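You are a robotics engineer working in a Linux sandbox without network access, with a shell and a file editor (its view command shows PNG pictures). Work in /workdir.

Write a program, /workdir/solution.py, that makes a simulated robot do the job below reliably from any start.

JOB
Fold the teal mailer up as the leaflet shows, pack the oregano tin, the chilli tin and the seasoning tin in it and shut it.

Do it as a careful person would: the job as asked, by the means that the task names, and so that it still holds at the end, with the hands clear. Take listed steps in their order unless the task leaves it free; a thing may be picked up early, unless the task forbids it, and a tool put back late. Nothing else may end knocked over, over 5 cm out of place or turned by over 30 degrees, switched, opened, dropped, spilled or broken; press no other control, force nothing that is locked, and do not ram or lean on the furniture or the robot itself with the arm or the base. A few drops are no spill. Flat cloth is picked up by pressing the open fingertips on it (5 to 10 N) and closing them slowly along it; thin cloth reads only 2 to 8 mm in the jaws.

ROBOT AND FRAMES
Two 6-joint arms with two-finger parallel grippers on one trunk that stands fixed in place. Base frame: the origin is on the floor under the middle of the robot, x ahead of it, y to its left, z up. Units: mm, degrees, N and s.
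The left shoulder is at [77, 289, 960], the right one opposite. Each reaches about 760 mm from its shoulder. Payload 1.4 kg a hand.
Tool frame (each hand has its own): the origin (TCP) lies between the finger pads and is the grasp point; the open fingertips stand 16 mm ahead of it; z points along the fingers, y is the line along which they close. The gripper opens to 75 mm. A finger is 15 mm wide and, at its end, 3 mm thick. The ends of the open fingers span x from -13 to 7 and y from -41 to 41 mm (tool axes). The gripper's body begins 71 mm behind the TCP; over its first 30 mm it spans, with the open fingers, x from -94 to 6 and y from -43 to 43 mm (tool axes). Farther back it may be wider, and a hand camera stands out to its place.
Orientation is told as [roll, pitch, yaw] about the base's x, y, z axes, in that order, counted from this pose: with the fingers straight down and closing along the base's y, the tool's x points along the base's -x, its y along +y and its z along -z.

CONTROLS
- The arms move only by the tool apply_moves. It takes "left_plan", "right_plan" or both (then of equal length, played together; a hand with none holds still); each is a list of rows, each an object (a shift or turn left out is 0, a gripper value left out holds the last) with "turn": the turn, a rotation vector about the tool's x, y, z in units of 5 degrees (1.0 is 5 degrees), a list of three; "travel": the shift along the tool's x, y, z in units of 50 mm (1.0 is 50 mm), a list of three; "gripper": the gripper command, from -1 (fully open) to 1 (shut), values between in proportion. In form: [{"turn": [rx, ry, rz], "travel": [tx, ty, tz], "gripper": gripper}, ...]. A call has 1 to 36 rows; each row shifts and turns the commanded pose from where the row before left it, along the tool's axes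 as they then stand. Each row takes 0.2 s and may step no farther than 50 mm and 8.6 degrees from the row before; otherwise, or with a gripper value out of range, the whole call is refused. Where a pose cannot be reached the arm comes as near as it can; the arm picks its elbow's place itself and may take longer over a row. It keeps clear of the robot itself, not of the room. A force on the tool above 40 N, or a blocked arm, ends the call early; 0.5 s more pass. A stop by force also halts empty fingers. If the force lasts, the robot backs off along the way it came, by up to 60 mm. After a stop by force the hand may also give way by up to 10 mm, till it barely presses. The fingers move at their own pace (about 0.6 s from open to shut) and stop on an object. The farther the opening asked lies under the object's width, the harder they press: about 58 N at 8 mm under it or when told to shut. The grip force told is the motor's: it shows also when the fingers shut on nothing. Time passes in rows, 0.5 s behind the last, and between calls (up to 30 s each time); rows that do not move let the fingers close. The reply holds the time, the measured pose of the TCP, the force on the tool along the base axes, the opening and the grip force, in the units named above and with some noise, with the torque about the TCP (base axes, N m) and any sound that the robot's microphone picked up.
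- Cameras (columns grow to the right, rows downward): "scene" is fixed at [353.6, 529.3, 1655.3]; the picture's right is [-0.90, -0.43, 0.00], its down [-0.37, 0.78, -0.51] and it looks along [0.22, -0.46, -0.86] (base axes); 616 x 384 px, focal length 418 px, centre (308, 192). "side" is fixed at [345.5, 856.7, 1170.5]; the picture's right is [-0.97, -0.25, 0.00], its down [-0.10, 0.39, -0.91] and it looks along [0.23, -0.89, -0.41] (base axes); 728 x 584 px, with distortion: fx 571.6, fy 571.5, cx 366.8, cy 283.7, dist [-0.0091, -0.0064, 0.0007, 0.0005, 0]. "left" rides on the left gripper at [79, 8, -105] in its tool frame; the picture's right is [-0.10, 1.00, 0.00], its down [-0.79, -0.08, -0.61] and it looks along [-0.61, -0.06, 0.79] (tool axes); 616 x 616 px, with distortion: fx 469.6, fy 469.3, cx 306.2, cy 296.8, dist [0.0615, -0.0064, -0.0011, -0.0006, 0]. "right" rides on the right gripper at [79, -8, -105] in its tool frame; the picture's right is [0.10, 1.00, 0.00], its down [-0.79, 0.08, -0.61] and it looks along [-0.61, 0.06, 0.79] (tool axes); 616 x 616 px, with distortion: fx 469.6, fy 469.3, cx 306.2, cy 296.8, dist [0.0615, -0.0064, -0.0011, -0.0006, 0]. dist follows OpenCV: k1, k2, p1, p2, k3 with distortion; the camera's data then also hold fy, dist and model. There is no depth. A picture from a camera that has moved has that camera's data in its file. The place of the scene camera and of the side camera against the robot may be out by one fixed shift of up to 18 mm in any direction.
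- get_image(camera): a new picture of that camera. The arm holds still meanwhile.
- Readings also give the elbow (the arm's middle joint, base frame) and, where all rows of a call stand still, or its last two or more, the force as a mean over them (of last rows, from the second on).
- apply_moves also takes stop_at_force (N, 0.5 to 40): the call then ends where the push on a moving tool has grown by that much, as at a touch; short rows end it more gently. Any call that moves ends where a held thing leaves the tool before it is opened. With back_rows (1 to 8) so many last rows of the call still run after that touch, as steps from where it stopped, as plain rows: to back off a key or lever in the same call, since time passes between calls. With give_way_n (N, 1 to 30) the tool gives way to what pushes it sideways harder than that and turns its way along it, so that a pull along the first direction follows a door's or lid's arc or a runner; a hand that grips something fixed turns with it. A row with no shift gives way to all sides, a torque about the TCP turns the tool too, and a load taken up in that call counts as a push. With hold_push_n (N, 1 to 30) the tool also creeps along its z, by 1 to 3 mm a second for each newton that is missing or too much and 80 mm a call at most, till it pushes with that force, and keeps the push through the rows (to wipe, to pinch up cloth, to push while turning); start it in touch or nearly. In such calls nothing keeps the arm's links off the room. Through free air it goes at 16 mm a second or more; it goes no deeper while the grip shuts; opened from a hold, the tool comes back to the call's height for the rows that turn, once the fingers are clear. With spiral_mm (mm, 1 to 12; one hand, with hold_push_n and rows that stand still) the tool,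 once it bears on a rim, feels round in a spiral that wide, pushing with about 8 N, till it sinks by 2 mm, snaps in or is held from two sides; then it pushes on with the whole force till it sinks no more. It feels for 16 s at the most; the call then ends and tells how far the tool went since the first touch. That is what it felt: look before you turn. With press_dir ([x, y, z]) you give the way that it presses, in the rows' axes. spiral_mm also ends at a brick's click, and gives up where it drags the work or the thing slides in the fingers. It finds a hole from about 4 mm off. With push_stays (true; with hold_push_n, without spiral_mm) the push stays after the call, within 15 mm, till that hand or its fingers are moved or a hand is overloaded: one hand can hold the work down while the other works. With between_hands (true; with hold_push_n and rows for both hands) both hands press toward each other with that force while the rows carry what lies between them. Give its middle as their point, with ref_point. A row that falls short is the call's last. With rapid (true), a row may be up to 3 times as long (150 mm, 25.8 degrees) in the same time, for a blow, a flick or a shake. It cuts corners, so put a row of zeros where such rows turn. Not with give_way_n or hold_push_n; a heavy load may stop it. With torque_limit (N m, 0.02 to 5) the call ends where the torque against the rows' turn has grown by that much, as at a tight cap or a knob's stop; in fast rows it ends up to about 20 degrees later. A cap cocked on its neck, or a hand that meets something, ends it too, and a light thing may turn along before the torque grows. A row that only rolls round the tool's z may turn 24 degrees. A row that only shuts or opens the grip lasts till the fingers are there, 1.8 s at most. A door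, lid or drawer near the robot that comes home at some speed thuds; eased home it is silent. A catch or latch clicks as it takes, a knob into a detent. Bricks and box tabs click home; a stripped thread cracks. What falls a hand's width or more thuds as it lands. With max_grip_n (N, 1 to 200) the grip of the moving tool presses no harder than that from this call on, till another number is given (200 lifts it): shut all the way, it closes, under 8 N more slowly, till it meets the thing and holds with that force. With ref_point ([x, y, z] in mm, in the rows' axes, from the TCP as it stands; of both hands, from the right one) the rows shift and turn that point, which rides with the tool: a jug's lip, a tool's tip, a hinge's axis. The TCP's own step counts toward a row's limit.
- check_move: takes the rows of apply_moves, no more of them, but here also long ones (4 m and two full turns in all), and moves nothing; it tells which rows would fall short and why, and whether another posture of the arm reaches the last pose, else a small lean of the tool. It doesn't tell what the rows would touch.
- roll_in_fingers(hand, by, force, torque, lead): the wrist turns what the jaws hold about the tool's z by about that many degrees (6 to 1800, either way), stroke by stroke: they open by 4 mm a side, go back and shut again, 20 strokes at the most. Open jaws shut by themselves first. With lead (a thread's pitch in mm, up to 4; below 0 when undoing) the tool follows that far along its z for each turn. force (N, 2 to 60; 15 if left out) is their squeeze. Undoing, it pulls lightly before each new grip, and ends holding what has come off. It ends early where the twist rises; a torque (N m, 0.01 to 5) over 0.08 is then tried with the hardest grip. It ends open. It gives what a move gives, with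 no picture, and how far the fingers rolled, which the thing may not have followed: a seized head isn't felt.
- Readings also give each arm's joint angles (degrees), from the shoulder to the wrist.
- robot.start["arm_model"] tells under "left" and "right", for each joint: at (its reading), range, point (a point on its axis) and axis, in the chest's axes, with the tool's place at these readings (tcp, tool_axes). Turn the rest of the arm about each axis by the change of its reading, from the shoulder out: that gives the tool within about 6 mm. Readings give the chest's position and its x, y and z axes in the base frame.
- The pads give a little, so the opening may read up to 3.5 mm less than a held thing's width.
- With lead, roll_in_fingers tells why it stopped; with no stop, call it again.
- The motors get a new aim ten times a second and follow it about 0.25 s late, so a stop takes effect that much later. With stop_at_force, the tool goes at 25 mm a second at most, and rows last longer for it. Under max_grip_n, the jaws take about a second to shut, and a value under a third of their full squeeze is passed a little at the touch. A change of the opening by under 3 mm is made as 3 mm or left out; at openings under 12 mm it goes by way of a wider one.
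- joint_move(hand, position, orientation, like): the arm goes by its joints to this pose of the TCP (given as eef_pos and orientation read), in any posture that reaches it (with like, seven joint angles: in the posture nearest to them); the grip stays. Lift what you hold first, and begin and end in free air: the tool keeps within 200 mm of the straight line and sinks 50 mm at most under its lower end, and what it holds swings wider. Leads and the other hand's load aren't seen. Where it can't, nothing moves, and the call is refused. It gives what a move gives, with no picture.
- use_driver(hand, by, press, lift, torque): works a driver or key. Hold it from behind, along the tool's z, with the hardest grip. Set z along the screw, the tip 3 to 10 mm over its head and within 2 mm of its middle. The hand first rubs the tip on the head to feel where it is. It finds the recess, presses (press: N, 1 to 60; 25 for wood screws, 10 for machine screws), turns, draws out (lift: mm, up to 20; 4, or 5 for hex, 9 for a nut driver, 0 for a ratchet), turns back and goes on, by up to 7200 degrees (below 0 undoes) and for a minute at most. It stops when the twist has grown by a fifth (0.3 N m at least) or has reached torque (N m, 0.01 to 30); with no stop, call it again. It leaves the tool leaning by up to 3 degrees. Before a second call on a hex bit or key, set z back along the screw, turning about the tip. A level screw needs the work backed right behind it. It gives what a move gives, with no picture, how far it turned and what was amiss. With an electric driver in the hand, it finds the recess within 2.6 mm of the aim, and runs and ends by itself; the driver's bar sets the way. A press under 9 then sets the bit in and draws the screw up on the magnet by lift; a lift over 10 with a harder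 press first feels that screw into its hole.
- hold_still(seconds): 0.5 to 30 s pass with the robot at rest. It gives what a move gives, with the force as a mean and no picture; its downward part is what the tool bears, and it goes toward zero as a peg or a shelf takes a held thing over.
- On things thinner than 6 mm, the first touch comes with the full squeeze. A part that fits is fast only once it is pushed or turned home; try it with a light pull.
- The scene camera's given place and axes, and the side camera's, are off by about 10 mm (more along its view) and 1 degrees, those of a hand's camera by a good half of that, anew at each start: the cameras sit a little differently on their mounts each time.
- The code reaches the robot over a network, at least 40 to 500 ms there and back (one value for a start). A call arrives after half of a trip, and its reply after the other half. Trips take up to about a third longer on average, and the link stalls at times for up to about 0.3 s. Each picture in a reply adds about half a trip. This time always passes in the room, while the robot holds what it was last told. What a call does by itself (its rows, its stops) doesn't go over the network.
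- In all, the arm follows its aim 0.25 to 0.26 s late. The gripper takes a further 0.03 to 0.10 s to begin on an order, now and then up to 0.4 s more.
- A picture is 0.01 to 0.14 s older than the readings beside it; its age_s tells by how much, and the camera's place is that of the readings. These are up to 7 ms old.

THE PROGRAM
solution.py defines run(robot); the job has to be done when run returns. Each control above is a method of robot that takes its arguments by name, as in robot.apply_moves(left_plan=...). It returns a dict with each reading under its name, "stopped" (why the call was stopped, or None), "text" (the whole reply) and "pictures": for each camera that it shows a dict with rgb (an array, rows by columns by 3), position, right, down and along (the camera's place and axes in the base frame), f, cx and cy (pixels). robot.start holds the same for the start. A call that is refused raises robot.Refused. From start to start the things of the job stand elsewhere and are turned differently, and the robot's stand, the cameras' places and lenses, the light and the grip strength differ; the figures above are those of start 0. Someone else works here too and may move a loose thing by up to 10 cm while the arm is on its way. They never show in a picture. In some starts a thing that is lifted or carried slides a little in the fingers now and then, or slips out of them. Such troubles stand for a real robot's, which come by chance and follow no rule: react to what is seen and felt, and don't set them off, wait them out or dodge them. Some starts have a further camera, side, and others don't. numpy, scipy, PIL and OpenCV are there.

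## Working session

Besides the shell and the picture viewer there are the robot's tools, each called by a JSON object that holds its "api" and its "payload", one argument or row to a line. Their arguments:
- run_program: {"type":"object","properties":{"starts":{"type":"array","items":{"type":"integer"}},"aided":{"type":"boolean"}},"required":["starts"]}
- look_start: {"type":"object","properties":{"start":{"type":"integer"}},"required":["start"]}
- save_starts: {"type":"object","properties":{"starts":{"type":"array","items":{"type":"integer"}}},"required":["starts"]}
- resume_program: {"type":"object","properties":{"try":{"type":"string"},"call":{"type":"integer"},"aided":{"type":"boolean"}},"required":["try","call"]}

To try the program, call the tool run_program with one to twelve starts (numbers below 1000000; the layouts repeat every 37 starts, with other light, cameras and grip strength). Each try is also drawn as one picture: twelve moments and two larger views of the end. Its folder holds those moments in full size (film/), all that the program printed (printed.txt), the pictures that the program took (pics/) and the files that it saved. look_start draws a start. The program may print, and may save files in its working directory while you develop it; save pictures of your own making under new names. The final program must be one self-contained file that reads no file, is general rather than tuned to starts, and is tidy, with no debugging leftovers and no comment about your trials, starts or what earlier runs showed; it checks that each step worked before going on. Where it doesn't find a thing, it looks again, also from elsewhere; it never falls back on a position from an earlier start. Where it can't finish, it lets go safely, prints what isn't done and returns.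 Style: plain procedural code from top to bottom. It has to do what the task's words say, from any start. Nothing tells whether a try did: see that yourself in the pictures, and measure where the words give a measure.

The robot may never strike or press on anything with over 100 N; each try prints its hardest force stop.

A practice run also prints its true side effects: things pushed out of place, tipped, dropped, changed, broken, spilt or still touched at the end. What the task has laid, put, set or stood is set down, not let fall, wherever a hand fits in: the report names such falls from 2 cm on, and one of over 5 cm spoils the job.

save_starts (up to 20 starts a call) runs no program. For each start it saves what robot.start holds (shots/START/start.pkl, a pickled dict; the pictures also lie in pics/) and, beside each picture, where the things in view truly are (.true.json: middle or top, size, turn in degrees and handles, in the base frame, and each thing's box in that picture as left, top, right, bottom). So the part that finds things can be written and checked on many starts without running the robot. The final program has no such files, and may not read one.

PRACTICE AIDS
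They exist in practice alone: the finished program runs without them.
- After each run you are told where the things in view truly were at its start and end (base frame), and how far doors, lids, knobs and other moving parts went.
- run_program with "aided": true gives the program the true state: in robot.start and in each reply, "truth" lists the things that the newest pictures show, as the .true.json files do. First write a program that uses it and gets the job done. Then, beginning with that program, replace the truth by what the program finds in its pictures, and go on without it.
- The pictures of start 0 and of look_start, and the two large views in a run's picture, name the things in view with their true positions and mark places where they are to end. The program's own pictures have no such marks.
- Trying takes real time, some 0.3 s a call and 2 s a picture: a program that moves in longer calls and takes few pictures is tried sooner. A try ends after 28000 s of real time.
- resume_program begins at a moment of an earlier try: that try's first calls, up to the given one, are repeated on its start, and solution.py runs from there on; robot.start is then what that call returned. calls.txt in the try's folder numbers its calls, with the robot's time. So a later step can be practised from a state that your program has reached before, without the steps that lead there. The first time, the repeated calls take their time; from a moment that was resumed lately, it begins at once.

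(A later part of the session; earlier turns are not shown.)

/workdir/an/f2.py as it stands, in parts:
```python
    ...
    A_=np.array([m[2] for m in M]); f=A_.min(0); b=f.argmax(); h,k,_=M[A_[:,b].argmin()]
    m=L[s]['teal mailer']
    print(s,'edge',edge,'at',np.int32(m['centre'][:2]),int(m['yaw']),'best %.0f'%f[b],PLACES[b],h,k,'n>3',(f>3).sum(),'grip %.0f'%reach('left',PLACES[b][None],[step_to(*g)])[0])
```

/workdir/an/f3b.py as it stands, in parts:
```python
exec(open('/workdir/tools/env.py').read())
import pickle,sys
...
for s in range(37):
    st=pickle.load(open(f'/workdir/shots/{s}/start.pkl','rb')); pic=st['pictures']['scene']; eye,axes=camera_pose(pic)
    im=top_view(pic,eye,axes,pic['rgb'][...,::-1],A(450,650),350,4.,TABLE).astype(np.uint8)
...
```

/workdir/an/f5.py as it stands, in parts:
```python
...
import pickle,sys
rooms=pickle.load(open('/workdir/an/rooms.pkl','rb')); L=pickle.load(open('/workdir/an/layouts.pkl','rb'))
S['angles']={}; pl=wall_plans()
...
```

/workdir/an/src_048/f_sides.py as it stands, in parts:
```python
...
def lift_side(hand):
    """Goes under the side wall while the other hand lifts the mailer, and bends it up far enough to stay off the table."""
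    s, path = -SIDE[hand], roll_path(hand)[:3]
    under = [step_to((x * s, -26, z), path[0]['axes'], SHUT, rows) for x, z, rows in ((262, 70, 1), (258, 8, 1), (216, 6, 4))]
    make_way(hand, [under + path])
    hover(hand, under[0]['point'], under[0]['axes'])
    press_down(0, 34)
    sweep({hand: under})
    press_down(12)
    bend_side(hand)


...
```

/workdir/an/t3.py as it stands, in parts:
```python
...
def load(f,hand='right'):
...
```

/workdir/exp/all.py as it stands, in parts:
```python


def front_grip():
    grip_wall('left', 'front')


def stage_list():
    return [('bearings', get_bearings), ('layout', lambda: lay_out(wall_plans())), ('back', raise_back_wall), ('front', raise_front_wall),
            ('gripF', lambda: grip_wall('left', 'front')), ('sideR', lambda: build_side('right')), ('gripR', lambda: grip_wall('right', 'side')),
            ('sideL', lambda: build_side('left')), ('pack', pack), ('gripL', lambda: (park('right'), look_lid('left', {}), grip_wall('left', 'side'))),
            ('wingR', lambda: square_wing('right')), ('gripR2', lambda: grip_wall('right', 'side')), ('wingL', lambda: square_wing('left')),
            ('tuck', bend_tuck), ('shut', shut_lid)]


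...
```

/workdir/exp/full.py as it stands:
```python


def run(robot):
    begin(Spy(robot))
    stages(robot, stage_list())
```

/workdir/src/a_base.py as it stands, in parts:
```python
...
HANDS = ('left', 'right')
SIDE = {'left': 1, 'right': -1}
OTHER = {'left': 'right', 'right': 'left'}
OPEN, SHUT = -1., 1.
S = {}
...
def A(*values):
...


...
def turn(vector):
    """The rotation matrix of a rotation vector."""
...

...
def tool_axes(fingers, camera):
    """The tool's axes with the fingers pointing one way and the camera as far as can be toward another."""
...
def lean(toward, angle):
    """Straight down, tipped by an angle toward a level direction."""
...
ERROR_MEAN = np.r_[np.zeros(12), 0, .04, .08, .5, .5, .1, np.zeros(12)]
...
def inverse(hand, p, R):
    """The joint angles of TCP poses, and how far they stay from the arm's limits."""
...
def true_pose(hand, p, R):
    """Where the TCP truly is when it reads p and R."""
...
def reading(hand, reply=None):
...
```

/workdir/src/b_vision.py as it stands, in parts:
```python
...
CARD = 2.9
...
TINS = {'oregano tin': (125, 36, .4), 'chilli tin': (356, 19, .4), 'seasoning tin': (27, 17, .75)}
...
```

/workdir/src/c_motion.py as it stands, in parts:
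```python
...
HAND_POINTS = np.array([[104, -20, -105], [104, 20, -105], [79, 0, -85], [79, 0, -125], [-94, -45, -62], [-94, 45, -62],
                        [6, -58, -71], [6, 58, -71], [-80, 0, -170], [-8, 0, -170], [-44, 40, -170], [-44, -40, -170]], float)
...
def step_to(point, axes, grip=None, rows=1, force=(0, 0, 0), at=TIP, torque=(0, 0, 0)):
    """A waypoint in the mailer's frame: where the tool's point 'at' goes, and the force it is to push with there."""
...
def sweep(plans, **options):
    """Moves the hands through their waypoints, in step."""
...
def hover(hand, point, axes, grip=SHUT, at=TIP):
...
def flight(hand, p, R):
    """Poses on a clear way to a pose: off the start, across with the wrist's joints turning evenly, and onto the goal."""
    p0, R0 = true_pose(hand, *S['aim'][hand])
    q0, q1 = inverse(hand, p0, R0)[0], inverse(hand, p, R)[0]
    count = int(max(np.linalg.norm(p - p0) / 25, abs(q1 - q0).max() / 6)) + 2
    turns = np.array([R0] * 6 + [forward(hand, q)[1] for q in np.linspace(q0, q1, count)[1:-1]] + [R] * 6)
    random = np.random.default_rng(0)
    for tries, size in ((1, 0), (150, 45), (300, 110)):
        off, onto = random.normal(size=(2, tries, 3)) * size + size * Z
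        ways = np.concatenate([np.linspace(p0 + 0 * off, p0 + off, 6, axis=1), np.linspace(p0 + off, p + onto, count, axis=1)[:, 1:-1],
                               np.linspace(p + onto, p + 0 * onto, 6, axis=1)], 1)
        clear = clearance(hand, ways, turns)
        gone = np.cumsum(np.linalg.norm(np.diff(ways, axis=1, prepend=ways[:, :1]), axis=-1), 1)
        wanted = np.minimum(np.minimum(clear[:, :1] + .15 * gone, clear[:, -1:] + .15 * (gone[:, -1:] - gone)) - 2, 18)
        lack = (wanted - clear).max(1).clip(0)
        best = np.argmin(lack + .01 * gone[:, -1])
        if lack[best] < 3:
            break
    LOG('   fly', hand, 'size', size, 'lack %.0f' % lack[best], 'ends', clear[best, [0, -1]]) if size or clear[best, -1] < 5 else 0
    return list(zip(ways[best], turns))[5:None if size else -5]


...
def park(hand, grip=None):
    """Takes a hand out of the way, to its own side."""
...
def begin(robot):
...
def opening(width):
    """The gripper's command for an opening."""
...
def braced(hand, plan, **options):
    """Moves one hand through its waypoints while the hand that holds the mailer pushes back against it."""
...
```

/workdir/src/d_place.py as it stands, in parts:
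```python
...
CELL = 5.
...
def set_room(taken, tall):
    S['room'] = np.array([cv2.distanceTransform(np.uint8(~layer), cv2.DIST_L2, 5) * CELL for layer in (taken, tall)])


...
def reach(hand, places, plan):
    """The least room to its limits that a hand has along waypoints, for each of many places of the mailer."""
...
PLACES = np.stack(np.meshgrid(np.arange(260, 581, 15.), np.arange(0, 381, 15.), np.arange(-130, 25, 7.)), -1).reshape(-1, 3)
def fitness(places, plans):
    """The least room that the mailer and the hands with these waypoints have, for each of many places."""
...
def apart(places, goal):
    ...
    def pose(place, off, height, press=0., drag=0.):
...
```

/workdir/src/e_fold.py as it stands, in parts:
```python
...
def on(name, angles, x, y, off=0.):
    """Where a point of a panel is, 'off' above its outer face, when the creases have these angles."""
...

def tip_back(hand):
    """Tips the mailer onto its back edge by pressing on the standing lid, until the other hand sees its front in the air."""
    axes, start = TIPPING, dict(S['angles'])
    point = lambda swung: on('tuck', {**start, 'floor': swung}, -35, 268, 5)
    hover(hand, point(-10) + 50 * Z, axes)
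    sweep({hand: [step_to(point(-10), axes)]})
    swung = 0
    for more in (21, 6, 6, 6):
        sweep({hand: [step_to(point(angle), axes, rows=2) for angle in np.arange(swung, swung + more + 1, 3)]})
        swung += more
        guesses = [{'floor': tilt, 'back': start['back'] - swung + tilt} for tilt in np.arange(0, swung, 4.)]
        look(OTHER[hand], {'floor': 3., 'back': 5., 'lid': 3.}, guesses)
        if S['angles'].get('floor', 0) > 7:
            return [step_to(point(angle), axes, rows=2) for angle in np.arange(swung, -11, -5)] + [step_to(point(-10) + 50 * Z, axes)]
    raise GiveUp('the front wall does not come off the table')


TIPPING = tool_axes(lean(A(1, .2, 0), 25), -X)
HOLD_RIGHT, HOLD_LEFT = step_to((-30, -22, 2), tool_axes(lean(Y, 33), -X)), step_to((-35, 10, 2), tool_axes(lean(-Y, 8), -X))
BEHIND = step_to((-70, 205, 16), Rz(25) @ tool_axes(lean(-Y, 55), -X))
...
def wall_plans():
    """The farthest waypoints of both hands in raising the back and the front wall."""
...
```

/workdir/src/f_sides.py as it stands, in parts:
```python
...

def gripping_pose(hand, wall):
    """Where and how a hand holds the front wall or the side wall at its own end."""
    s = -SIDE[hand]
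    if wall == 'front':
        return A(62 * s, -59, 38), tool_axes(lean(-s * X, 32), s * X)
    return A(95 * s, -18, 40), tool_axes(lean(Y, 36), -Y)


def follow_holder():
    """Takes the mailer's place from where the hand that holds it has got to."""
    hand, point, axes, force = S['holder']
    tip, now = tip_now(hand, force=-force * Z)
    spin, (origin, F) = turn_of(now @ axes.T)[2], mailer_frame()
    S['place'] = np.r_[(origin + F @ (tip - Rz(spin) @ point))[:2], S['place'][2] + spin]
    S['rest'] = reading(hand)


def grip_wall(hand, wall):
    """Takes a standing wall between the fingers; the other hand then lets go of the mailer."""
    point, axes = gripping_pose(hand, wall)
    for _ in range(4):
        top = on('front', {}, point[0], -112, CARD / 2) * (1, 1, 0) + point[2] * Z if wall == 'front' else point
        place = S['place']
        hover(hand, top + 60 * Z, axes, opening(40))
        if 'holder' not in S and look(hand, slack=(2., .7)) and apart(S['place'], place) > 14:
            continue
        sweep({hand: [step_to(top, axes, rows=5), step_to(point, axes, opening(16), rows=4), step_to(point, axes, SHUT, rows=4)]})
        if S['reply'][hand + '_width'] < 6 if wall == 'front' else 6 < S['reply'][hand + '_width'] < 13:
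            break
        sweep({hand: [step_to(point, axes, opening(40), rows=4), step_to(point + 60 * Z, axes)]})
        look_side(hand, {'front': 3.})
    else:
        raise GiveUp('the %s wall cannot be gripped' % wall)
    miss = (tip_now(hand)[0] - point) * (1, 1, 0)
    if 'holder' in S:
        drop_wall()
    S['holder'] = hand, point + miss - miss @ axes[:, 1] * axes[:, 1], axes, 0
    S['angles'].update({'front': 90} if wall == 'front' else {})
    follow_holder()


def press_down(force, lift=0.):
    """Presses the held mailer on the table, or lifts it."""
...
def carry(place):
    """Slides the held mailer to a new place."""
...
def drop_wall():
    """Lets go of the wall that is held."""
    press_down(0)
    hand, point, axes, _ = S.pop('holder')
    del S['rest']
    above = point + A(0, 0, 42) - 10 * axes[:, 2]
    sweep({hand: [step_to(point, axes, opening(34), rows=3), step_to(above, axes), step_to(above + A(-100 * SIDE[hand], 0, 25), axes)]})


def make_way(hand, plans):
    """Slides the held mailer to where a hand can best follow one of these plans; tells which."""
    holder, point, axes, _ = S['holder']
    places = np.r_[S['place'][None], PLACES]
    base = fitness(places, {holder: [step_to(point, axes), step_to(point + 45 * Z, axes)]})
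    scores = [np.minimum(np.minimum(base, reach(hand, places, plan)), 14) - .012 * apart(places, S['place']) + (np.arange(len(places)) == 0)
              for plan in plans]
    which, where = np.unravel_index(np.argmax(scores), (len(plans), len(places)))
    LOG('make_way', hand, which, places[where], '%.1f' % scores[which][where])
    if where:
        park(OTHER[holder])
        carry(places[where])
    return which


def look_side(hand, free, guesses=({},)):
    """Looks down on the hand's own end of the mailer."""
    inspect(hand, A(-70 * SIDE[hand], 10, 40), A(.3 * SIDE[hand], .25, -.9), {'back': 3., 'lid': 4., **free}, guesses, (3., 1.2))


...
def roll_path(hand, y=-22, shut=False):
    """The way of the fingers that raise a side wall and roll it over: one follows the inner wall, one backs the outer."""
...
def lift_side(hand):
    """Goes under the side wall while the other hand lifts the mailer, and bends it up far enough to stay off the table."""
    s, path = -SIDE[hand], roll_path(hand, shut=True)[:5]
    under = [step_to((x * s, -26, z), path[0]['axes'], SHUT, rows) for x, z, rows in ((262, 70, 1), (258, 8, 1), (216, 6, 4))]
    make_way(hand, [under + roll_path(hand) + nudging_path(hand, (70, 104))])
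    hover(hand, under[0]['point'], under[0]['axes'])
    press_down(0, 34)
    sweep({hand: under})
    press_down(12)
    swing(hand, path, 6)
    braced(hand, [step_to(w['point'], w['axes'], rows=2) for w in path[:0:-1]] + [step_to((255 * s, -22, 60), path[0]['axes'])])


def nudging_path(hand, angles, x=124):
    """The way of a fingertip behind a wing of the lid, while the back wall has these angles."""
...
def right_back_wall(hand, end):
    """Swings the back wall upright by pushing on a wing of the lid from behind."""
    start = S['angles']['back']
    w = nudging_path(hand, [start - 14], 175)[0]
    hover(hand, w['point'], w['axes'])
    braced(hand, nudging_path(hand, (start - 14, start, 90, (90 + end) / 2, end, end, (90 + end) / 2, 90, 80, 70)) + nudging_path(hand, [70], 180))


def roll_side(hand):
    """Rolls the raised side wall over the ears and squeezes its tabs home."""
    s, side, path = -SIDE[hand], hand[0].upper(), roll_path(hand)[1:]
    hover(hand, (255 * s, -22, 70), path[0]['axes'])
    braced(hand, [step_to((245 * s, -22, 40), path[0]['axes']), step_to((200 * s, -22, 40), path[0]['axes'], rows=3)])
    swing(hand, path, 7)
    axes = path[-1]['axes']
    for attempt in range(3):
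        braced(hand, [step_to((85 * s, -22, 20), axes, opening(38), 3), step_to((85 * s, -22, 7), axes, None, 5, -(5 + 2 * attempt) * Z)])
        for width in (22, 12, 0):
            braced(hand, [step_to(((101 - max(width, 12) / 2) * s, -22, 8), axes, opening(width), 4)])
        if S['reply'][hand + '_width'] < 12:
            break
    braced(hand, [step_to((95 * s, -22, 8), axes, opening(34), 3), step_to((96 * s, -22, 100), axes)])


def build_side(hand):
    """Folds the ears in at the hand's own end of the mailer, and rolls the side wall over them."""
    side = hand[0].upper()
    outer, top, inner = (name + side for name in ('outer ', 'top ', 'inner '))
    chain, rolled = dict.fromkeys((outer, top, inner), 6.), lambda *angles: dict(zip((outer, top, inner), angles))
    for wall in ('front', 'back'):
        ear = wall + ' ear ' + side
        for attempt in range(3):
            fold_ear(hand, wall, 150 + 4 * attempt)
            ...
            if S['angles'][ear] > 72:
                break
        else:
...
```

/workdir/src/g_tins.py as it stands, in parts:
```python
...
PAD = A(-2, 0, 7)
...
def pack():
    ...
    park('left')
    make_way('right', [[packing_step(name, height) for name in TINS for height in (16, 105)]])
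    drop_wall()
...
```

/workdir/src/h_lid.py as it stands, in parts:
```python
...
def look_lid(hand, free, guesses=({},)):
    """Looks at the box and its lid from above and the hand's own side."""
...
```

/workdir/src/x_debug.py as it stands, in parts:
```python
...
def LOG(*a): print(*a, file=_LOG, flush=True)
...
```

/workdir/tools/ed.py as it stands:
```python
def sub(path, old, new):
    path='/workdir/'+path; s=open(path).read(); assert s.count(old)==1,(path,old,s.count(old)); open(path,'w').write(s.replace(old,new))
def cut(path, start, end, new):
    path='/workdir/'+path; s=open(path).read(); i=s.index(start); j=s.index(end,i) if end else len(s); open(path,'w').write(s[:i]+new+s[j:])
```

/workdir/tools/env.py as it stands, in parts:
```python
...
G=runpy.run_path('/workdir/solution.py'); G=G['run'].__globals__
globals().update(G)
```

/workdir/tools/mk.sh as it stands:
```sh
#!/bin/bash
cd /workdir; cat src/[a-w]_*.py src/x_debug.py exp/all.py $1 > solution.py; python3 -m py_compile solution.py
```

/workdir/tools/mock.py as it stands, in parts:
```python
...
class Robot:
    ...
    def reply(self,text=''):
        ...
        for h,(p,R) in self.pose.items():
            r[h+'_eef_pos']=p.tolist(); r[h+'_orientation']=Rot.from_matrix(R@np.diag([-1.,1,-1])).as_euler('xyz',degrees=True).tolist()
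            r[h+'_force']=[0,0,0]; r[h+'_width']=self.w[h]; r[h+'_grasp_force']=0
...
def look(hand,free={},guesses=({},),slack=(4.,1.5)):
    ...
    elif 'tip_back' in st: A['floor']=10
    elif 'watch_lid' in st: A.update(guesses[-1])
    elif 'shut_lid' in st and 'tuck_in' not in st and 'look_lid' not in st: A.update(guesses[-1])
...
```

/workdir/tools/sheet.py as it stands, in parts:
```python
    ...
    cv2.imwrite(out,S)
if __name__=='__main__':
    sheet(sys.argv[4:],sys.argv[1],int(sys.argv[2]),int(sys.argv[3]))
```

```bash
cd /workdir && cat > /tmp/p1.py <<'EOF'
exec(open('/workdir/tools/ed.py').read())
sub('src/e_fold.py', "tool_axes(lean(Y, 33), -X)), step_to", "tool_axes(lean(A(.45, .9, 0), 37), -X)), step_to")
cut('src/f_sides.py', "def gripping_pose(", "def follow_holder", '''def gripping_path(hand, wall):
    """From where, where and how a hand takes the front wall, there also upright, or the side wall at its own end."""
    s = -SIDE[hand]
    point, axes = {'upright': (A(30 * s, -59, 38), tool_axes(lean(-s * X, 8), s * X)), 'front': (A(62 * s, -59, 38), tool_axes(lean(-s * X, 32), s * X)),
                   'side': (A(95 * s, -18, 40), tool_axes(lean(Y, 36), -Y))}[wall]
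    return [step_to(point + 60 * Z, axes), step_to(point, axes)]


''')
sub('src/f_sides.py', """    point, axes = gripping_pose(hand, wall)
    for _ in range(4):
        top = on('front', {}, point[0], -112, CARD / 2) * (1, 1, 0) + point[2] * Z if wall == 'front' else point
""", """    path = gripping_path(hand, wall)
    point, axes = path[1]['point'], path[1]['axes']
    if 'holder' in S:
        make_way(hand, [path])
    for _ in range(4):
        top = point if wall == 'side' else on('front', {}, point[0], -112, CARD / 2) * (1, 1, 0) + point[2] * Z
""")
sub('src/f_sides.py', "if S['reply'][hand + '_width'] < 6 if wall == 'front' else 6 < S['reply'][hand + '_width'] < 13:", "if 6 < S['reply'][hand + '_width'] < 13 if wall == 'side' else S['reply'][hand + '_width'] < 6:")
sub('src/f_sides.py', "    S['angles'].update({'front': 90} if wall == 'front' else {})\n", "    S['angles']['front'] = 90\n")
sub('src/f_sides.py', """    above = point + A(0, 0, 42) - 10 * axes[:, 2]
    sweep({hand: [step_to(point, axes, opening(34), rows=3), step_to(above, axes), step_to(above + A(-100 * SIDE[hand], 0, 25), axes)]})
""", """    sweep({hand: [step_to(point, axes, opening(34), rows=3), step_to(point + 45 * Z - 10 * axes[:, 2], axes)]})
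""")
cut('src/f_sides.py', "def make_way(", "def look_side", '''def make_way(hand, plans, also={}):
    """Slides the held mailer to where a hand can best follow one of these plans, and the hands some more; tells which plan."""
    holder, point, axes, _ = S['holder']
    places = np.r_[S['place'][None], PLACES]
    held = {holder: [step_to(point, axes), step_to(point + 45 * Z, axes)]}
    base = np.minimum(fitness(places, held), fitness(places, also))
    here = fitness(places[:1], held)[0]
    for share in (.2, .4, .6, .8):
        base = np.minimum(base, fitness(S['place'] + share * (places - S['place']), held) + 12 - min(here, 0))
    scores = [np.minimum(np.minimum(base, reach(hand, places, plan)), 14) - .012 * apart(places, S['place']) + (np.arange(len(places)) == 0)
              for plan in plans]
    which, where = np.unravel_index(np.argmax(scores), (len(plans), len(places)))
    LOG('make_way', hand, which, places[where], '%.1f' % (scores[which][where] + .012 * apart(places[where], S['place'])), __import__('inspect').stack()[1].function)
    if where:
        park(OTHER[holder])
        carry(places[where])
        look_side(OTHER[holder], {})
    return which


def take_hold():
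    """Takes the front wall in the left hand; where there is no room for that, an upright grip moves the mailer first."""
    path = gripping_path('left', 'front')
    if reach('left', S['place'][None], path)[0] < 5:
        grip_wall('left', 'upright')
        make_way('left', [path])
        drop_wall()
    grip_wall('left', 'front')


''')
sub('src/g_tins.py', "for height in (16, 105)]])", "for height in (16, 105)]], {'left': gripping_path('left', 'side')})")
sub('exp/all.py', "('gripF', lambda: grip_wall('left', 'front'))", "('gripF', take_hold)")
sub('exp/all.py', """def front_grip():
    grip_wall('left', 'front')


""", "")
EOF
python3 /tmp/p1.py && tools/mk.sh exp/full.py && cat > tools/plan.py <<'EOF'
"""usage: plan.py START... -- fast kinematic run of the stages after the layout, printing where make_way goes"""
import sys,pickle,collections,inspect as _i,io
from multiprocessing import Pool
exec(open('/workdir/tools/env.py').read().replace('globals().update(G)',''))
globals().update({k:v for k,v in G.items() if k not in('inspect',)})
from scipy.spatial.transform import Rotation as Rot
rooms=pickle.load(open('/workdir/an/rooms.pkl','rb')); L=pickle.load(open('/workdir/an/layouts.pkl','rb'))
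def body(p,R):
    P=p+HAND_POINTS@R.T; return np.maximum(P[:,0]-168,800-P[:,2]).min()/2
def one(s):
    out=[]; st=pickle.load(open(f'/workdir/shots/{s}/start.pkl','rb')); T=L[s]; cur=['']
    class Robot:
        class Refused(Exception): pass
        def __init__(self): self.start=st; self.pose={h:reading(h,st) for h in HANDS}; self.w={h:75. for h in HANDS}; self.n=0; self.tins={n:np.array(T[n]['centre'][:2]) for n in TINS}; self.held=None
        def reply(self):
            r={'stopped':None,'text':'','time':0,'pictures':{}}
            for h,(p,R) in self.pose.items():
                r[h+'_eef_pos']=p.tolist(); r[h+'_orientation']=Rot.from_matrix(R@np.diag([-1.,1,-1])).as_euler('xyz',degrees=True).tolist(); r[h+'_force']=[0,0,0]; r[h+'_width']=self.w[h]
            return r
        def apply_moves(self,left_plan=None,right_plan=None,**k):
            self.n+=1; fs=[]; f=sys._getframe()
            while f: fs.append(f.f_code.co_name); f=f.f_back
            for h,plan in (('left',left_plan),('right',right_plan)):
                if not plan: continue
                p,R=self.pose[h]; worst=(99,)
                for i,row in enumerate(plan):
                    t=np.array(row['travel'])*50; v=np.array(row['turn'])*5; assert np.linalg.norm(t)<=50 and np.linalg.norm(v)<=8.6
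                    p=p+R@t; R=R@turn(v); q,m=inverse(h,p,R); worst=min(worst,(round(float(min(m,body(p,R)))),'body' if body(p,R)<m else q.round().tolist()),key=lambda a:a[0])
                    if 'gripper' in row:
                        self.w[h]=(1-row['gripper'])*37.5
                        if self.w[h]<1 and 'grip_wall' in fs and S['angles'].get('outer '+h[0].upper(),0)>80: self.w[h]=9
                if worst[0]<0: out.append('   !! %s %s %s'%(h,worst,'<'.join(n for n in fs[1:6] if n not in('move','sweep'))))
                self.pose[h]=(p,R)
            p,R=true_pose('right',*self.pose['right']); pad=p+R@PAD
            for n,c in self.tins.items():
                if self.held==n or (np.linalg.norm(pad[:2]-c)<8 and pad[2]<770 and 'pack' in fs):
                    self.held=n if self.w['right']<50 else None
                    if self.held: self.w['right']=45; self.tins[n]=pad[:2]
            return self.reply()
        def hold_still(self,seconds): return self.reply()
    r=Robot(); begin(r); S['error']={h:ERROR_MEAN*0 for h in HANDS}; cnt=collections.Counter()
    def look(hand,free={},guesses=({},),slack=0):
        fs=[]; f=sys._getframe()
        while f: fs.append(f.f_code.co_name); f=f.f_back
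        A_=S['angles']
        for n in free: A_.setdefault(n,0.)
        if 'prise' in fs: cnt['p']+=1; A_.update({'lid':5*cnt['p']-5.})
        elif 'tip_back' in fs: A_['floor']=10
        elif 'make_way' in fs: pass
        elif 'watch_lid' in fs: A_.update(guesses[-1])
        elif 'shut_lid' in fs and 'tuck_in' not in fs and 'look_lid' not in fs: A_.update(guesses[-1])
        elif 'build_side' in fs:
            if any(n.startswith('outer') for n in guesses[-1]): A_.update(guesses[0] if len(guesses)==5 else guesses[-1])
            if 'back' in guesses[-1]: A_['back']=86
        return True
    def spot_tin(view,name,near,reach): S['tins'][name]=r.tins[name].copy(); return True
    def log(*a):
        if a[0] in('make_way','grasp') or (a[0]=='   fly' and float(a[4][5:])>2): out.append(' '.join(map(str,a)))
    nop=lambda *a,**k:None
    G.update(look=look,snap=nop,spot_tin=spot_tin,LOG=log,show=nop,save_state=nop,truth_line=lambda:'',follow_holder=lambda:S.update(rest=reading(S['holder'][0])),given=lambda p:np.zeros(3),
             swing=lambda hand,path,most:braced(hand,path))
    edge,taken,tall=rooms[s]; set_room(taken,tall); S.update(edge=edge,tins={n:c.copy() for n,c in r.tins.items()})
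    m=T['teal mailer']; S['place']=A(*m['centre'][:2],m['yaw']); sc=fitness(PLACES,wall_plans()); S['place']=PLACES[np.argmax(np.minimum(sc,24)-.015*apart(PLACES,S['place']))]
    out.append('#### %d edge %d start %s'%(s,edge,S['place'])); park('left',SHUT); park('right',SHUT)
    for name,step in stage_list()[2:]:
        out.append('= '+name)
        try: step()
        except GiveUp as e: out.append('FAILED %r'%e); break
    return '\n'.join(out)+'\ncalls %d'%r.n
if __name__=='__main__':
    with Pool(min(8,len(sys.argv)-1)) as p:
        for t in p.map(one,list(map(int,sys.argv[1:]))): print(t)
EOF
nproc; time OMP_NUM_THREADS=1 python3 tools/plan.py 12 | cut -c1-200
```

```text
2
real	0m1.433s
user	0m0.619s
sys	0m0.113s
```

```bash
cd /workdir && sed -i "s/if k not in('inspect',)})/if not k.startswith('__')})/; s/Pool(min(8,/Pool(min(2,/" tools/plan.py && time OMP_NUM_THREADS=1 python3 tools/plan.py 12 2>&1 | cut -c1-200
```

```text
#### 12 edge 242 start [395.  60. -11.]
= back
= front
= gripF
make_way left 0 [425.  60. -11.] 14.0 take_hold
= sideR
make_way right 1 [425.  60. -67.] 14.0 fold_ear
make_way right 0 [410.  60. -88.] 14.0 fold_ear
make_way right 0 [365. 150. -88.] 14.0 lift_side
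= gripR
make_way right 0 [365. 150. -88.] 14.4 grip_wall
= sideL
make_way left 0 [365. 150. -88.] 14.4 fold_ear
make_way left 0 [365. 150. -88.] 14.4 fold_ear
make_way left 0 [395. 135. -81.] 14.0 lift_side
= pack
make_way right 0 [395.  30. -81.] 14.0 pack
grasp oregano tin [ 316. -319.  757.] [138] [17] 12.0
grasp chilli tin [ 390. -296.  757.] [180] [17] 12.0
grasp seasoning tin [ 465. -273.  757.] [186] [17] 12.0
= gripL
= wingR
make_way right 1 [395.  30. -95.] 14.0 crease_flap
make_way right 0 [395.  30. -95.] 15.0 fold_wing
= gripR2
make_way right 0 [395.  30. -95.] 15.0 grip_wall
= wingL
make_way left 0 [380.  30. -88.] 14.0 crease_flap
make_way left 0 [380.  15. -88.] 14.0 fold_wing
= tuck
make_way left 1 [380.  15. -74.] 14.0 crease_flap
= shut
make_way left 0 [365.  45. -74.] 14.0 shut_lid
calls 252
real	0m43.321s
user	0m38.454s
sys	0m2.763s
```

```bash
cd /workdir && sed -i "s/+ (np.arange(len(places)) == 0)/+ 4 * (np.arange(len(places)) == 0)/" src/f_sides.py && tools/mk.sh exp/full.py && (OMP_NUM_THREADS=1 timeout 560 python3 tools/plan.py 29 10 34 26 32 22 18 9 20 6 8 24 4 3 2>&1 > /tmp/plan.txt; grep -v '^=\|14.[0-9] \|1[5-8].[0-9] \|12.0$' /tmp/plan.txt | cut -c1-170)
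```

```text
#### 29 edge 182 start [380. 210.  -4.]
   fly left size 110 lack 4 ends [34.1 25.3]
   fly left size 110 lack 13 ends [43.6 47. ]
make_way right 0 [350. 165. -95.] 10.4 lift_side
make_way right 0 [365.  60. -88.] 10.1 pack
   !! left (-7, 'body') press_down<crease_flap<square_wing
   !! left (-7, 'body') braced<crease_flap<square_wing
   !! left (-7, 'body') braced<crease_flap<square_wing
   !! left (-7, 'body') press_down<fold_wing<square_wing
   !! left (-7, 'body') braced<fold_wing<square_wing
   !! left (-7, 'body') braced<<lambda><fold_wing
   !! left (-4, 'body') braced<fold_wing<square_wing
   !! left (-5, 'body') braced<fold_wing<square_wing
   !! left (-5, 'body') braced<fold_wing<square_wing
   !! left (-7, 'body') braced<fold_wing<square_wing
   !! left (-4, 'body') press_down<drop_wall<grip_wall
   !! right (-1, 'body') press_down<crease_flap<square_wing
   !! right (-1, 'body') braced<crease_flap<square_wing
   !! right (-1, 'body') braced<crease_flap<square_wing
calls 246
#### 10 edge 237 start [410. 240.   3.]
   fly left size 110 lack 5 ends [39.3 22.6]
   fly left size 110 lack 18 ends [43.3 43.6]
make_way right 0 [350. 225. -88.] 1.8 lift_side
   !! right (-2, [54.0, 84.0, 14.0, 82.0, 90.0, 52.0]) braced<<lambda><roll_side
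   !! right (-4, [54.0, 84.0, 14.0, 82.0, 90.0, 52.0]) braced<roll_side<build_side
   !! right (-3, [54.0, 87.0, 14.0, 81.0, 91.0, 52.0]) braced<roll_side<build_side
   !! right (-1, [54.0, 85.0, 14.0, 81.0, 90.0, 52.0]) braced<roll_side<build_side
   !! right (-7, [54.0, 75.0, 14.0, 91.0, 90.0, 52.0]) braced<roll_side<build_side
   !! right (-7, [54.0, 75.0, 14.0, 91.0, 90.0, 52.0]) fly<survey<inspect<look_side
make_way right 0 [365.  90. -81.] 2.6 pack
grasp oregano tin [500. -63. 757.] [156] [17] 10.5
   !! left (-2, 'body') press_down<crease_flap<square_wing
   !! left (-2, 'body') braced<crease_flap<square_wing
   !! left (-2, 'body') braced<crease_flap<square_wing
   !! left (-2, 'body') press_down<fold_wing<square_wing
   !! left (-2, 'body') braced<fold_wing<square_wing
   !! left (-1, 'body') braced<<lambda><fold_wing
   !! left (-2, 'body') braced<fold_wing<square_wing
calls 237
#### 34 edge 177 start [410. 240.   3.]
   fly left size 110 lack 5 ends [39.3 22.6]
   fly left size 110 lack 18 ends [43.3 43.6]
make_way right 1 [410. 255. -81.] 13.5 fold_ear
make_way right 0 [350. 210. -95.] 7.0 lift_side
make_way right 0 [350.  90. -88.] 2.6 pack
grasp oregano tin [444. -50. 757.] [300] [39] 6.1
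   fly right size 45 lack 3 ends [7.6 3.6]
   !! left (-2, 'body') press_down<crease_flap<square_wing
   !! left (-2, 'body') braced<crease_flap<square_wing
   !! left (-2, 'body') braced<crease_flap<square_wing
   !! left (-2, 'body') press_down<fold_wing<square_wing
   !! left (-2, 'body') braced<fold_wing<square_wing
   !! left (-2, 'body') braced<<lambda><fold_wing
   !! left (-2, 'body') braced<fold_wing<square_wing
calls 242
#### 26 edge 137 start [380. 210.  -4.]
   fly left size 110 lack 4 ends [34.1 25.3]
   fly left size 110 lack 13 ends [43.6 47. ]
make_way right 0 [395. 195. -95.] 0.0 lift_side
   !! right (-2, [49.0, 84.0, 14.0, 82.0, 90.0, 54.0]) braced<roll_side<build_side
   !! right (-1, [49.0, 87.0, 14.0, 81.0, 91.0, 54.0]) braced<roll_side<build_side
   !! right (-5, [49.0, 75.0, 14.0, 91.0, 90.0, 54.0]) braced<roll_side<build_side
   !! right (-5, [49.0, 75.0, 14.0, 91.0, 90.0, 54.0]) fly<survey<inspect<look_side
make_way right 0 [365.  75. -88.] 8.3 pack
   !! left (-8, 'body') press_down<crease_flap<square_wing
   !! left (-8, 'body') braced<crease_flap<square_wing
   !! left (-8, 'body') braced<crease_flap<square_wing
   !! left (-8, 'body') press_down<fold_wing<square_wing
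   !! left (-8, 'body') braced<fold_wing<square_wing
   !! left (-7, 'body') braced<<lambda><fold_wing
   !! left (-5, 'body') braced<fold_wing<square_wing
   !! left (-5, 'body') braced<fold_wing<square_wing
   !! left (-5, 'body') braced<fold_wing<square_wing
   !! left (-8, 'body') braced<fold_wing<square_wing
   !! left (-4, 'body') press_down<drop_wall<grip_wall
calls 241
#### 32 edge 312 start [395. 120.  -4.]
   !! right (-1, 'body') fly<park<one<mapstar
grasp oregano tin [530. -89. 757.] [258] [24] 7.9
   fly right size 110 lack 4 ends [-1.7 -7.9]
calls 241
#### 22 edge 277 start [455.  60.  -4.]
grasp oregano tin [ 740. -209.  757.] [186] [42] -16.3
   !! right (-2, [8.0, 85.0, 14.0, 39.0, 91.0, 1.0]) <lambda><take_tin<pack<one
   !! right (-8, [8.0, 87.0, 14.0, 37.0, 91.0, 1.0]) settle<take_tin<pack<one
   !! right (-8, [8.0, 88.0, 14.0, 37.0, 91.0, 1.0]) take_tin<pack<one<mapstar
   !! right (-8, [8.0, 89.0, 14.0, 35.0, 91.0, 1.0]) take_tin<pack<one<mapstar
   !! right (-9, [8.0, 85.0, 14.0, 39.0, 91.0, 1.0]) take_tin<pack<one<mapstar
calls 242
#### 18 edge 150 start [380. 225.  -4.]
   fly left size 110 lack 4 ends [34.1 25.3]
   fly left size 110 lack 19 ends [36.7 47. ]
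make_way right 1 [350. 240. -88.] 13.3 fold_ear
make_way right 0 [335. 225. -88.] 0.0 lift_side
   !! right (-3, [55.0, 75.0, 14.0, 91.0, 90.0, 53.0]) braced<roll_side<build_side
   !! right (-3, [55.0, 75.0, 14.0, 91.0, 90.0, 53.0]) fly<survey<inspect<look_side
make_way right 0 [365.  90. -88.] 2.6 pack
   !! left (-2, 'body') press_down<crease_flap<square_wing
   !! left (-2, 'body') braced<crease_flap<square_wing
   !! left (-2, 'body') braced<crease_flap<square_wing
   !! left (-2, 'body') press_down<fold_wing<square_wing
   !! left (-2, 'body') braced<fold_wing<square_wing
   !! left (-1, 'body') braced<<lambda><fold_wing
   !! left (-2, 'body') braced<fold_wing<square_wing
calls 256
#### 9 edge 192 start [410. 210.   3.]
   fly left size 110 lack 5 ends [39.3 22.6]
   fly left size 110 lack 12 ends [58.2 40.9]
make_way right 0 [320. 105. -88.] 12.0 lift_side
make_way right 0 [365.  60. -88.] 10.1 pack
   !! left (-7, 'body') press_down<crease_flap<square_wing
   !! left (-7, 'body') braced<crease_flap<square_wing
   !! left (-7, 'body') braced<crease_flap<square_wing
   !! left (-7, 'body') press_down<fold_wing<square_wing
   !! left (-7, 'body') braced<fold_wing<square_wing
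   !! left (-7, 'body') braced<<lambda><fold_wing
   !! left (-4, 'body') braced<fold_wing<square_wing
   !! left (-5, 'body') braced<fold_wing<square_wing
   !! left (-5, 'body') braced<fold_wing<square_wing
   !! left (-7, 'body') braced<fold_wing<square_wing
   !! left (-4, 'body') press_down<drop_wall<grip_wall
   !! right (-1, 'body') press_down<crease_flap<square_wing
   !! right (-1, 'body') braced<crease_flap<square_wing
   !! right (-1, 'body') braced<crease_flap<square_wing
calls 222
#### 20 edge 177 start [380. 135. -11.]
   fly right size 45 lack 3 ends [36.1 24.9]
calls 246
#### 6 edge 242 start [455.  60.  -4.]
calls 242
#### 8 edge 242 start [440. 150.   3.]
grasp oregano tin [660. -55. 757.] [204] [42] 11.1
calls 242
#### 24 edge 142 start [395. 135.  -4.]
grasp oregano tin [675. -78. 757.] [198] [42] 8.3
calls 251
#### 4 edge 272 start [410. 120.  -4.]
   !! right (-1, 'body') press_down<fold_ear<build_side
   !! right (-1, 'body') braced<fold_ear<build_side
   !! right (-2, 'body') braced<<lambda><fold_ear
   !! right (-1, 'body') braced<fold_ear<build_side
   !! right (-1, 'body') press_down<fold_ear<build_side
   !! right (-1, 'body') braced<fold_ear<build_side
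   !! right (-3, 'body') braced<<lambda><fold_ear
   !! right (-2, 'body') braced<fold_ear<build_side
calls 237
#### 3 edge 137 start [425. 180.   3.]
make_way right 0 [305. 225. -88.] 7.0 lift_side
calls 247
```

```bash
cd /workdir && cat > /tmp/p1.py <<'EOF'
exec(open('/workdir/tools/ed.py').read())
sub('src/f_sides.py', "    return [step_to(point + 60 * Z, axes), step_to(point, axes)]\n", "    return [step_to(point + 60 * Z, axes), step_to(point, axes), step_to(point - 30 * axes[:, 2] * (1, 1, 0) / .6, axes)]\n")
sub('src/f_sides.py', "held = {holder: [step_to(point, axes), step_to(point + 45 * Z, axes)]}", "held = {holder: holding_path(point, axes)}")
cut('src/f_sides.py', "def gripping_path(", "def follow_holder", '''def holding_path(point, axes):
    """Where a hand that grips a wall at a point comes from, where it is, and where it aims when it presses down."""
    return [step_to(point + 60 * Z, axes), step_to(point, axes), step_to(point - 50 * axes[:, 2] * (1, 1, 0), axes)]


def gripping_path(hand, wall):
    """How a hand takes the front wall, there also upright, or the side wall at its own end."""
    s = -SIDE[hand]
    if wall == 'side':
        return holding_path(A(95 * s, -18, 40), tool_axes(lean(Y, 36), -Y))
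    x, slant = (62, 32) if wall == 'front' else (30, 5)
    return holding_path(A(x * s, -59, 38), tool_axes(lean(-s * X, slant), s * X))


''')
sub('src/f_sides.py', "    make_way(hand, [under + roll_path(hand) + nudging_path(hand, (70, 104))])\n", "    make_way(hand, [under + path])\n")
sub('src/f_sides.py', """    start = S['angles']['back']
    w = nudging""", """    start = S['angles']['back']
    make_way(hand, [nudging_path(hand, (70, end)) + nudging_path(hand, [start - 14], 175)])
    press_down(12)
    w = nudging""")
sub('src/f_sides.py', """    hover(hand, (255 * s, -22, 70), path[0]['axes'])
    braced(hand, [step_to((245 * s, -22, 40), path[0]['axes']), step_to((200 * s, -22, 40), path[0]['axes'], rows=3)])
    swing(hand, path, 7)
    axes = path[-1]['axes']
""", """    axes = path[-1]['axes']
    way_in = [step_to((x * s, -22, z), path[0]['axes'], rows=rows) for x, z, rows in ((255, 70, 1), (245, 40, 1), (200, 40, 3))]
    make_way(hand, [way_in + path + [step_to((85 * s, -22, z), axes) for z in (5, 85)]])
    press_down(12)
    hover(hand, way_in[0]['point'], way_in[0]['axes'])
    braced(hand, way_in[1:])
    swing(hand, path, 7)
""")
sub('src/f_sides.py', "step_to((96 * s, -22, 100), axes)])", "step_to((96 * s, -22, 85), axes)])")
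sub('src/c_motion.py', "'ends', clear[best, [0, -1]])", "'ends', clear[best, [0, -1]], [f.function for f in __import__('inspect').stack()[2:5]])")
EOF
python3 /tmp/p1.py && tools/mk.sh exp/full.py && (OMP_NUM_THREADS=1 timeout 560 python3 tools/plan.py 29 10 34 26 32 18 9 4 2>&1 > /tmp/plan.txt; grep -v '^=\|14.[0-9] \|1[5-8].[0-9] \|12.0$' /tmp/plan.txt | uniq | cut -c1-170)
```

```text
#### 29 edge 182 start [380. 210.  -4.]
   fly left size 110 lack 4 ends [34.1 25.3] ['hover', 'raise_back_wall', 'one']
   fly left size 110 lack 13 ends [43.6 47. ] ['survey', 'inspect', 'raise_back_wall']
make_way right 0 [350. 165. -95.] 10.4 lift_side
make_way right 0 [380.  75. -88.] 2.9 pack
   fly right size 110 lack 7 ends [7.6 3.6] ['hover', 'put_tin', 'pack']
grasp chilli tin [513. -64. 757.] [156] [17] 10.6
calls 263
#### 10 edge 237 start [410. 240.   3.]
   fly left size 110 lack 5 ends [39.3 22.6] ['hover', 'raise_back_wall', 'one']
   fly left size 110 lack 18 ends [43.3 43.6] ['survey', 'inspect', 'raise_back_wall']
make_way right 1 [365. 225. -88.] 11.3 fold_ear
make_way right 0 [365. 225. -88.] 4.0 lift_side
make_way right 0 [395.  60. -74.] 0.0 pack
make_way right 0 [395. 105. -95.] 12.0 crease_flap
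calls 263
#### 34 edge 177 start [410. 240.   3.]
   fly left size 110 lack 5 ends [39.3 22.6] ['hover', 'raise_back_wall', 'one']
   fly left size 110 lack 18 ends [43.3 43.6] ['survey', 'inspect', 'raise_back_wall']
make_way right 1 [410. 255. -81.] 13.5 fold_ear
make_way right 1 [320. 210. -88.] 11.9 fold_ear
make_way right 0 [305. 195. -88.] 7.6 lift_side
make_way right 0 [395.  60. -74.] 0.0 pack
make_way right 1 [395. 135. -95.] 12.0 crease_flap
calls 268
#### 26 edge 137 start [380. 210.  -4.]
   fly left size 110 lack 4 ends [34.1 25.3] ['hover', 'raise_back_wall', 'one']
   fly left size 110 lack 13 ends [43.6 47. ] ['survey', 'inspect', 'raise_back_wall']
make_way right 0 [395.  60. -81.] 4.2 pack
calls 268
#### 32 edge 312 start [395. 120.  -4.]
   !! right (-1, 'body') fly<park<one<mapstar
make_way right 0 [395.  45. -88.] 9.4 pack
grasp oregano tin [530. -89. 757.] [162] [17] 11.7
calls 258
#### 18 edge 150 start [380. 225.  -4.]
   fly left size 110 lack 4 ends [34.1 25.3] ['hover', 'raise_back_wall', 'one']
   fly left size 110 lack 19 ends [36.7 47. ] ['survey', 'inspect', 'raise_back_wall']
make_way right 1 [335. 225. -88.] 8.8 fold_ear
make_way right 0 [335. 225. -88.] 4.0 lift_side
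make_way right 0 [395.  60. -74.] 0.0 pack
make_way right 0 [395. 105. -95.] 12.0 crease_flap
calls 263
#### 9 edge 192 start [410. 210.   3.]
   fly left size 110 lack 5 ends [39.3 22.6] ['hover', 'raise_back_wall', 'one']
   fly left size 110 lack 12 ends [58.2 40.9] ['survey', 'inspect', 'raise_back_wall']
make_way right 0 [395.  60. -88.] 4.2 pack
calls 258
#### 4 edge 272 start [410. 120.  -4.]
calls 253
```

```bash
cd /workdir && cat > /tmp/p1.py <<'EOF'
exec(open('/workdir/tools/ed.py').read())
sub('src/d_place.py', "    S['room'] = np.array([cv2.distanceTransform(np.uint8(~layer), cv2.DIST_L2, 5) * CELL for layer in (taken, tall)])\n",
"""    depth = lambda layer: cv2.distanceTransform(np.uint8(layer), cv2.DIST_L2, 5) * CELL
    S['room'] = np.array([depth(~layer) - depth(layer) for layer in (taken, tall)])
""")
cut('src/f_sides.py', "def take_hold(", "def look_side", '''def take_hold(wall, stopgap):
    """Takes a wall in the left hand; where there is no room for that, another grip moves the mailer first."""
    path = gripping_path('left', wall)
    if reach('left', S['place'][None], path)[0] < 0:
        grip_wall(*stopgap)
        make_way('left', [path])
        if stopgap[0] == 'left':
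            drop_wall()
    grip_wall('left', wall)


''')
sub('src/f_sides.py', "def make_way(hand, plans, also={}):", "def make_way(hand, plans):")
sub('src/f_sides.py', ", and the hands some more; tells which plan.", "; tells which.")
sub('src/f_sides.py', "    base = np.minimum(fitness(places, held), fitness(places, also))\n    here = fitness(places[:1], held)[0]\n", "    base = fitness(places, held)\n    here = base[0]\n")
sub('src/g_tins.py', ", {'left': gripping_path('left', 'side')})", ")")
sub('exp/all.py', "('gripF', take_hold)", "('gripF', lambda: take_hold('front', ('left', 'upright')))")
sub('exp/all.py', "look_lid('left', {}), grip_wall('left', 'side')", "look_lid('left', {}), take_hold('side', ('right', 'side'))")
EOF
python3 /tmp/p1.py && tools/mk.sh exp/full.py && (OMP_NUM_THREADS=1 timeout 560 python3 tools/plan.py 29 10 34 26 32 18 9 4 2>&1 > /tmp/plan.txt; grep -v '^=\|14.[0-9] \|1[5-8].[0-9] \|12.0$\|raise_back' /tmp/plan.txt | uniq | cut -c1-170)
```

```text
#### 29 edge 182 start [380. 210.  -4.]
make_way right 0 [350. 165. -95.] 10.4 lift_side
calls 267
#### 10 edge 237 start [410. 240.   3.]
make_way right 1 [455. 240. -88.] 11.0 fold_ear
make_way right 1 [365. 225. -88.] 11.3 fold_ear
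make_way right 0 [350. 345. -74.] -1.3 lift_side
make_way right 0 [320.  90. -32.] 12.1 pack
calls 258
#### 34 edge 177 start [410. 240.   3.]
make_way right 1 [440. 255. -88.] 9.7 fold_ear
make_way right 1 [320. 210. -88.] 11.9 fold_ear
make_way right 0 [305. 195. -88.] 7.6 lift_side
calls 263
#### 26 edge 137 start [380. 210.  -4.]
calls 272
#### 32 edge 312 start [395. 120.  -4.]
   !! right (-1, 'body') fly<park<one<mapstar
calls 262
#### 18 edge 150 start [380. 225.  -4.]
make_way right 1 [335. 225. -88.] 8.8 fold_ear
make_way right 0 [365. 330. -74.] 2.8 lift_side
calls 272
#### 9 edge 192 start [410. 210.   3.]
make_way right 1 [485. 195. -95.] 13.9 fold_ear
make_way right 0 [305. 195. -88.] 7.6 lift_side
calls 263
#### 4 edge 272 start [410. 120.  -4.]
calls 253
```

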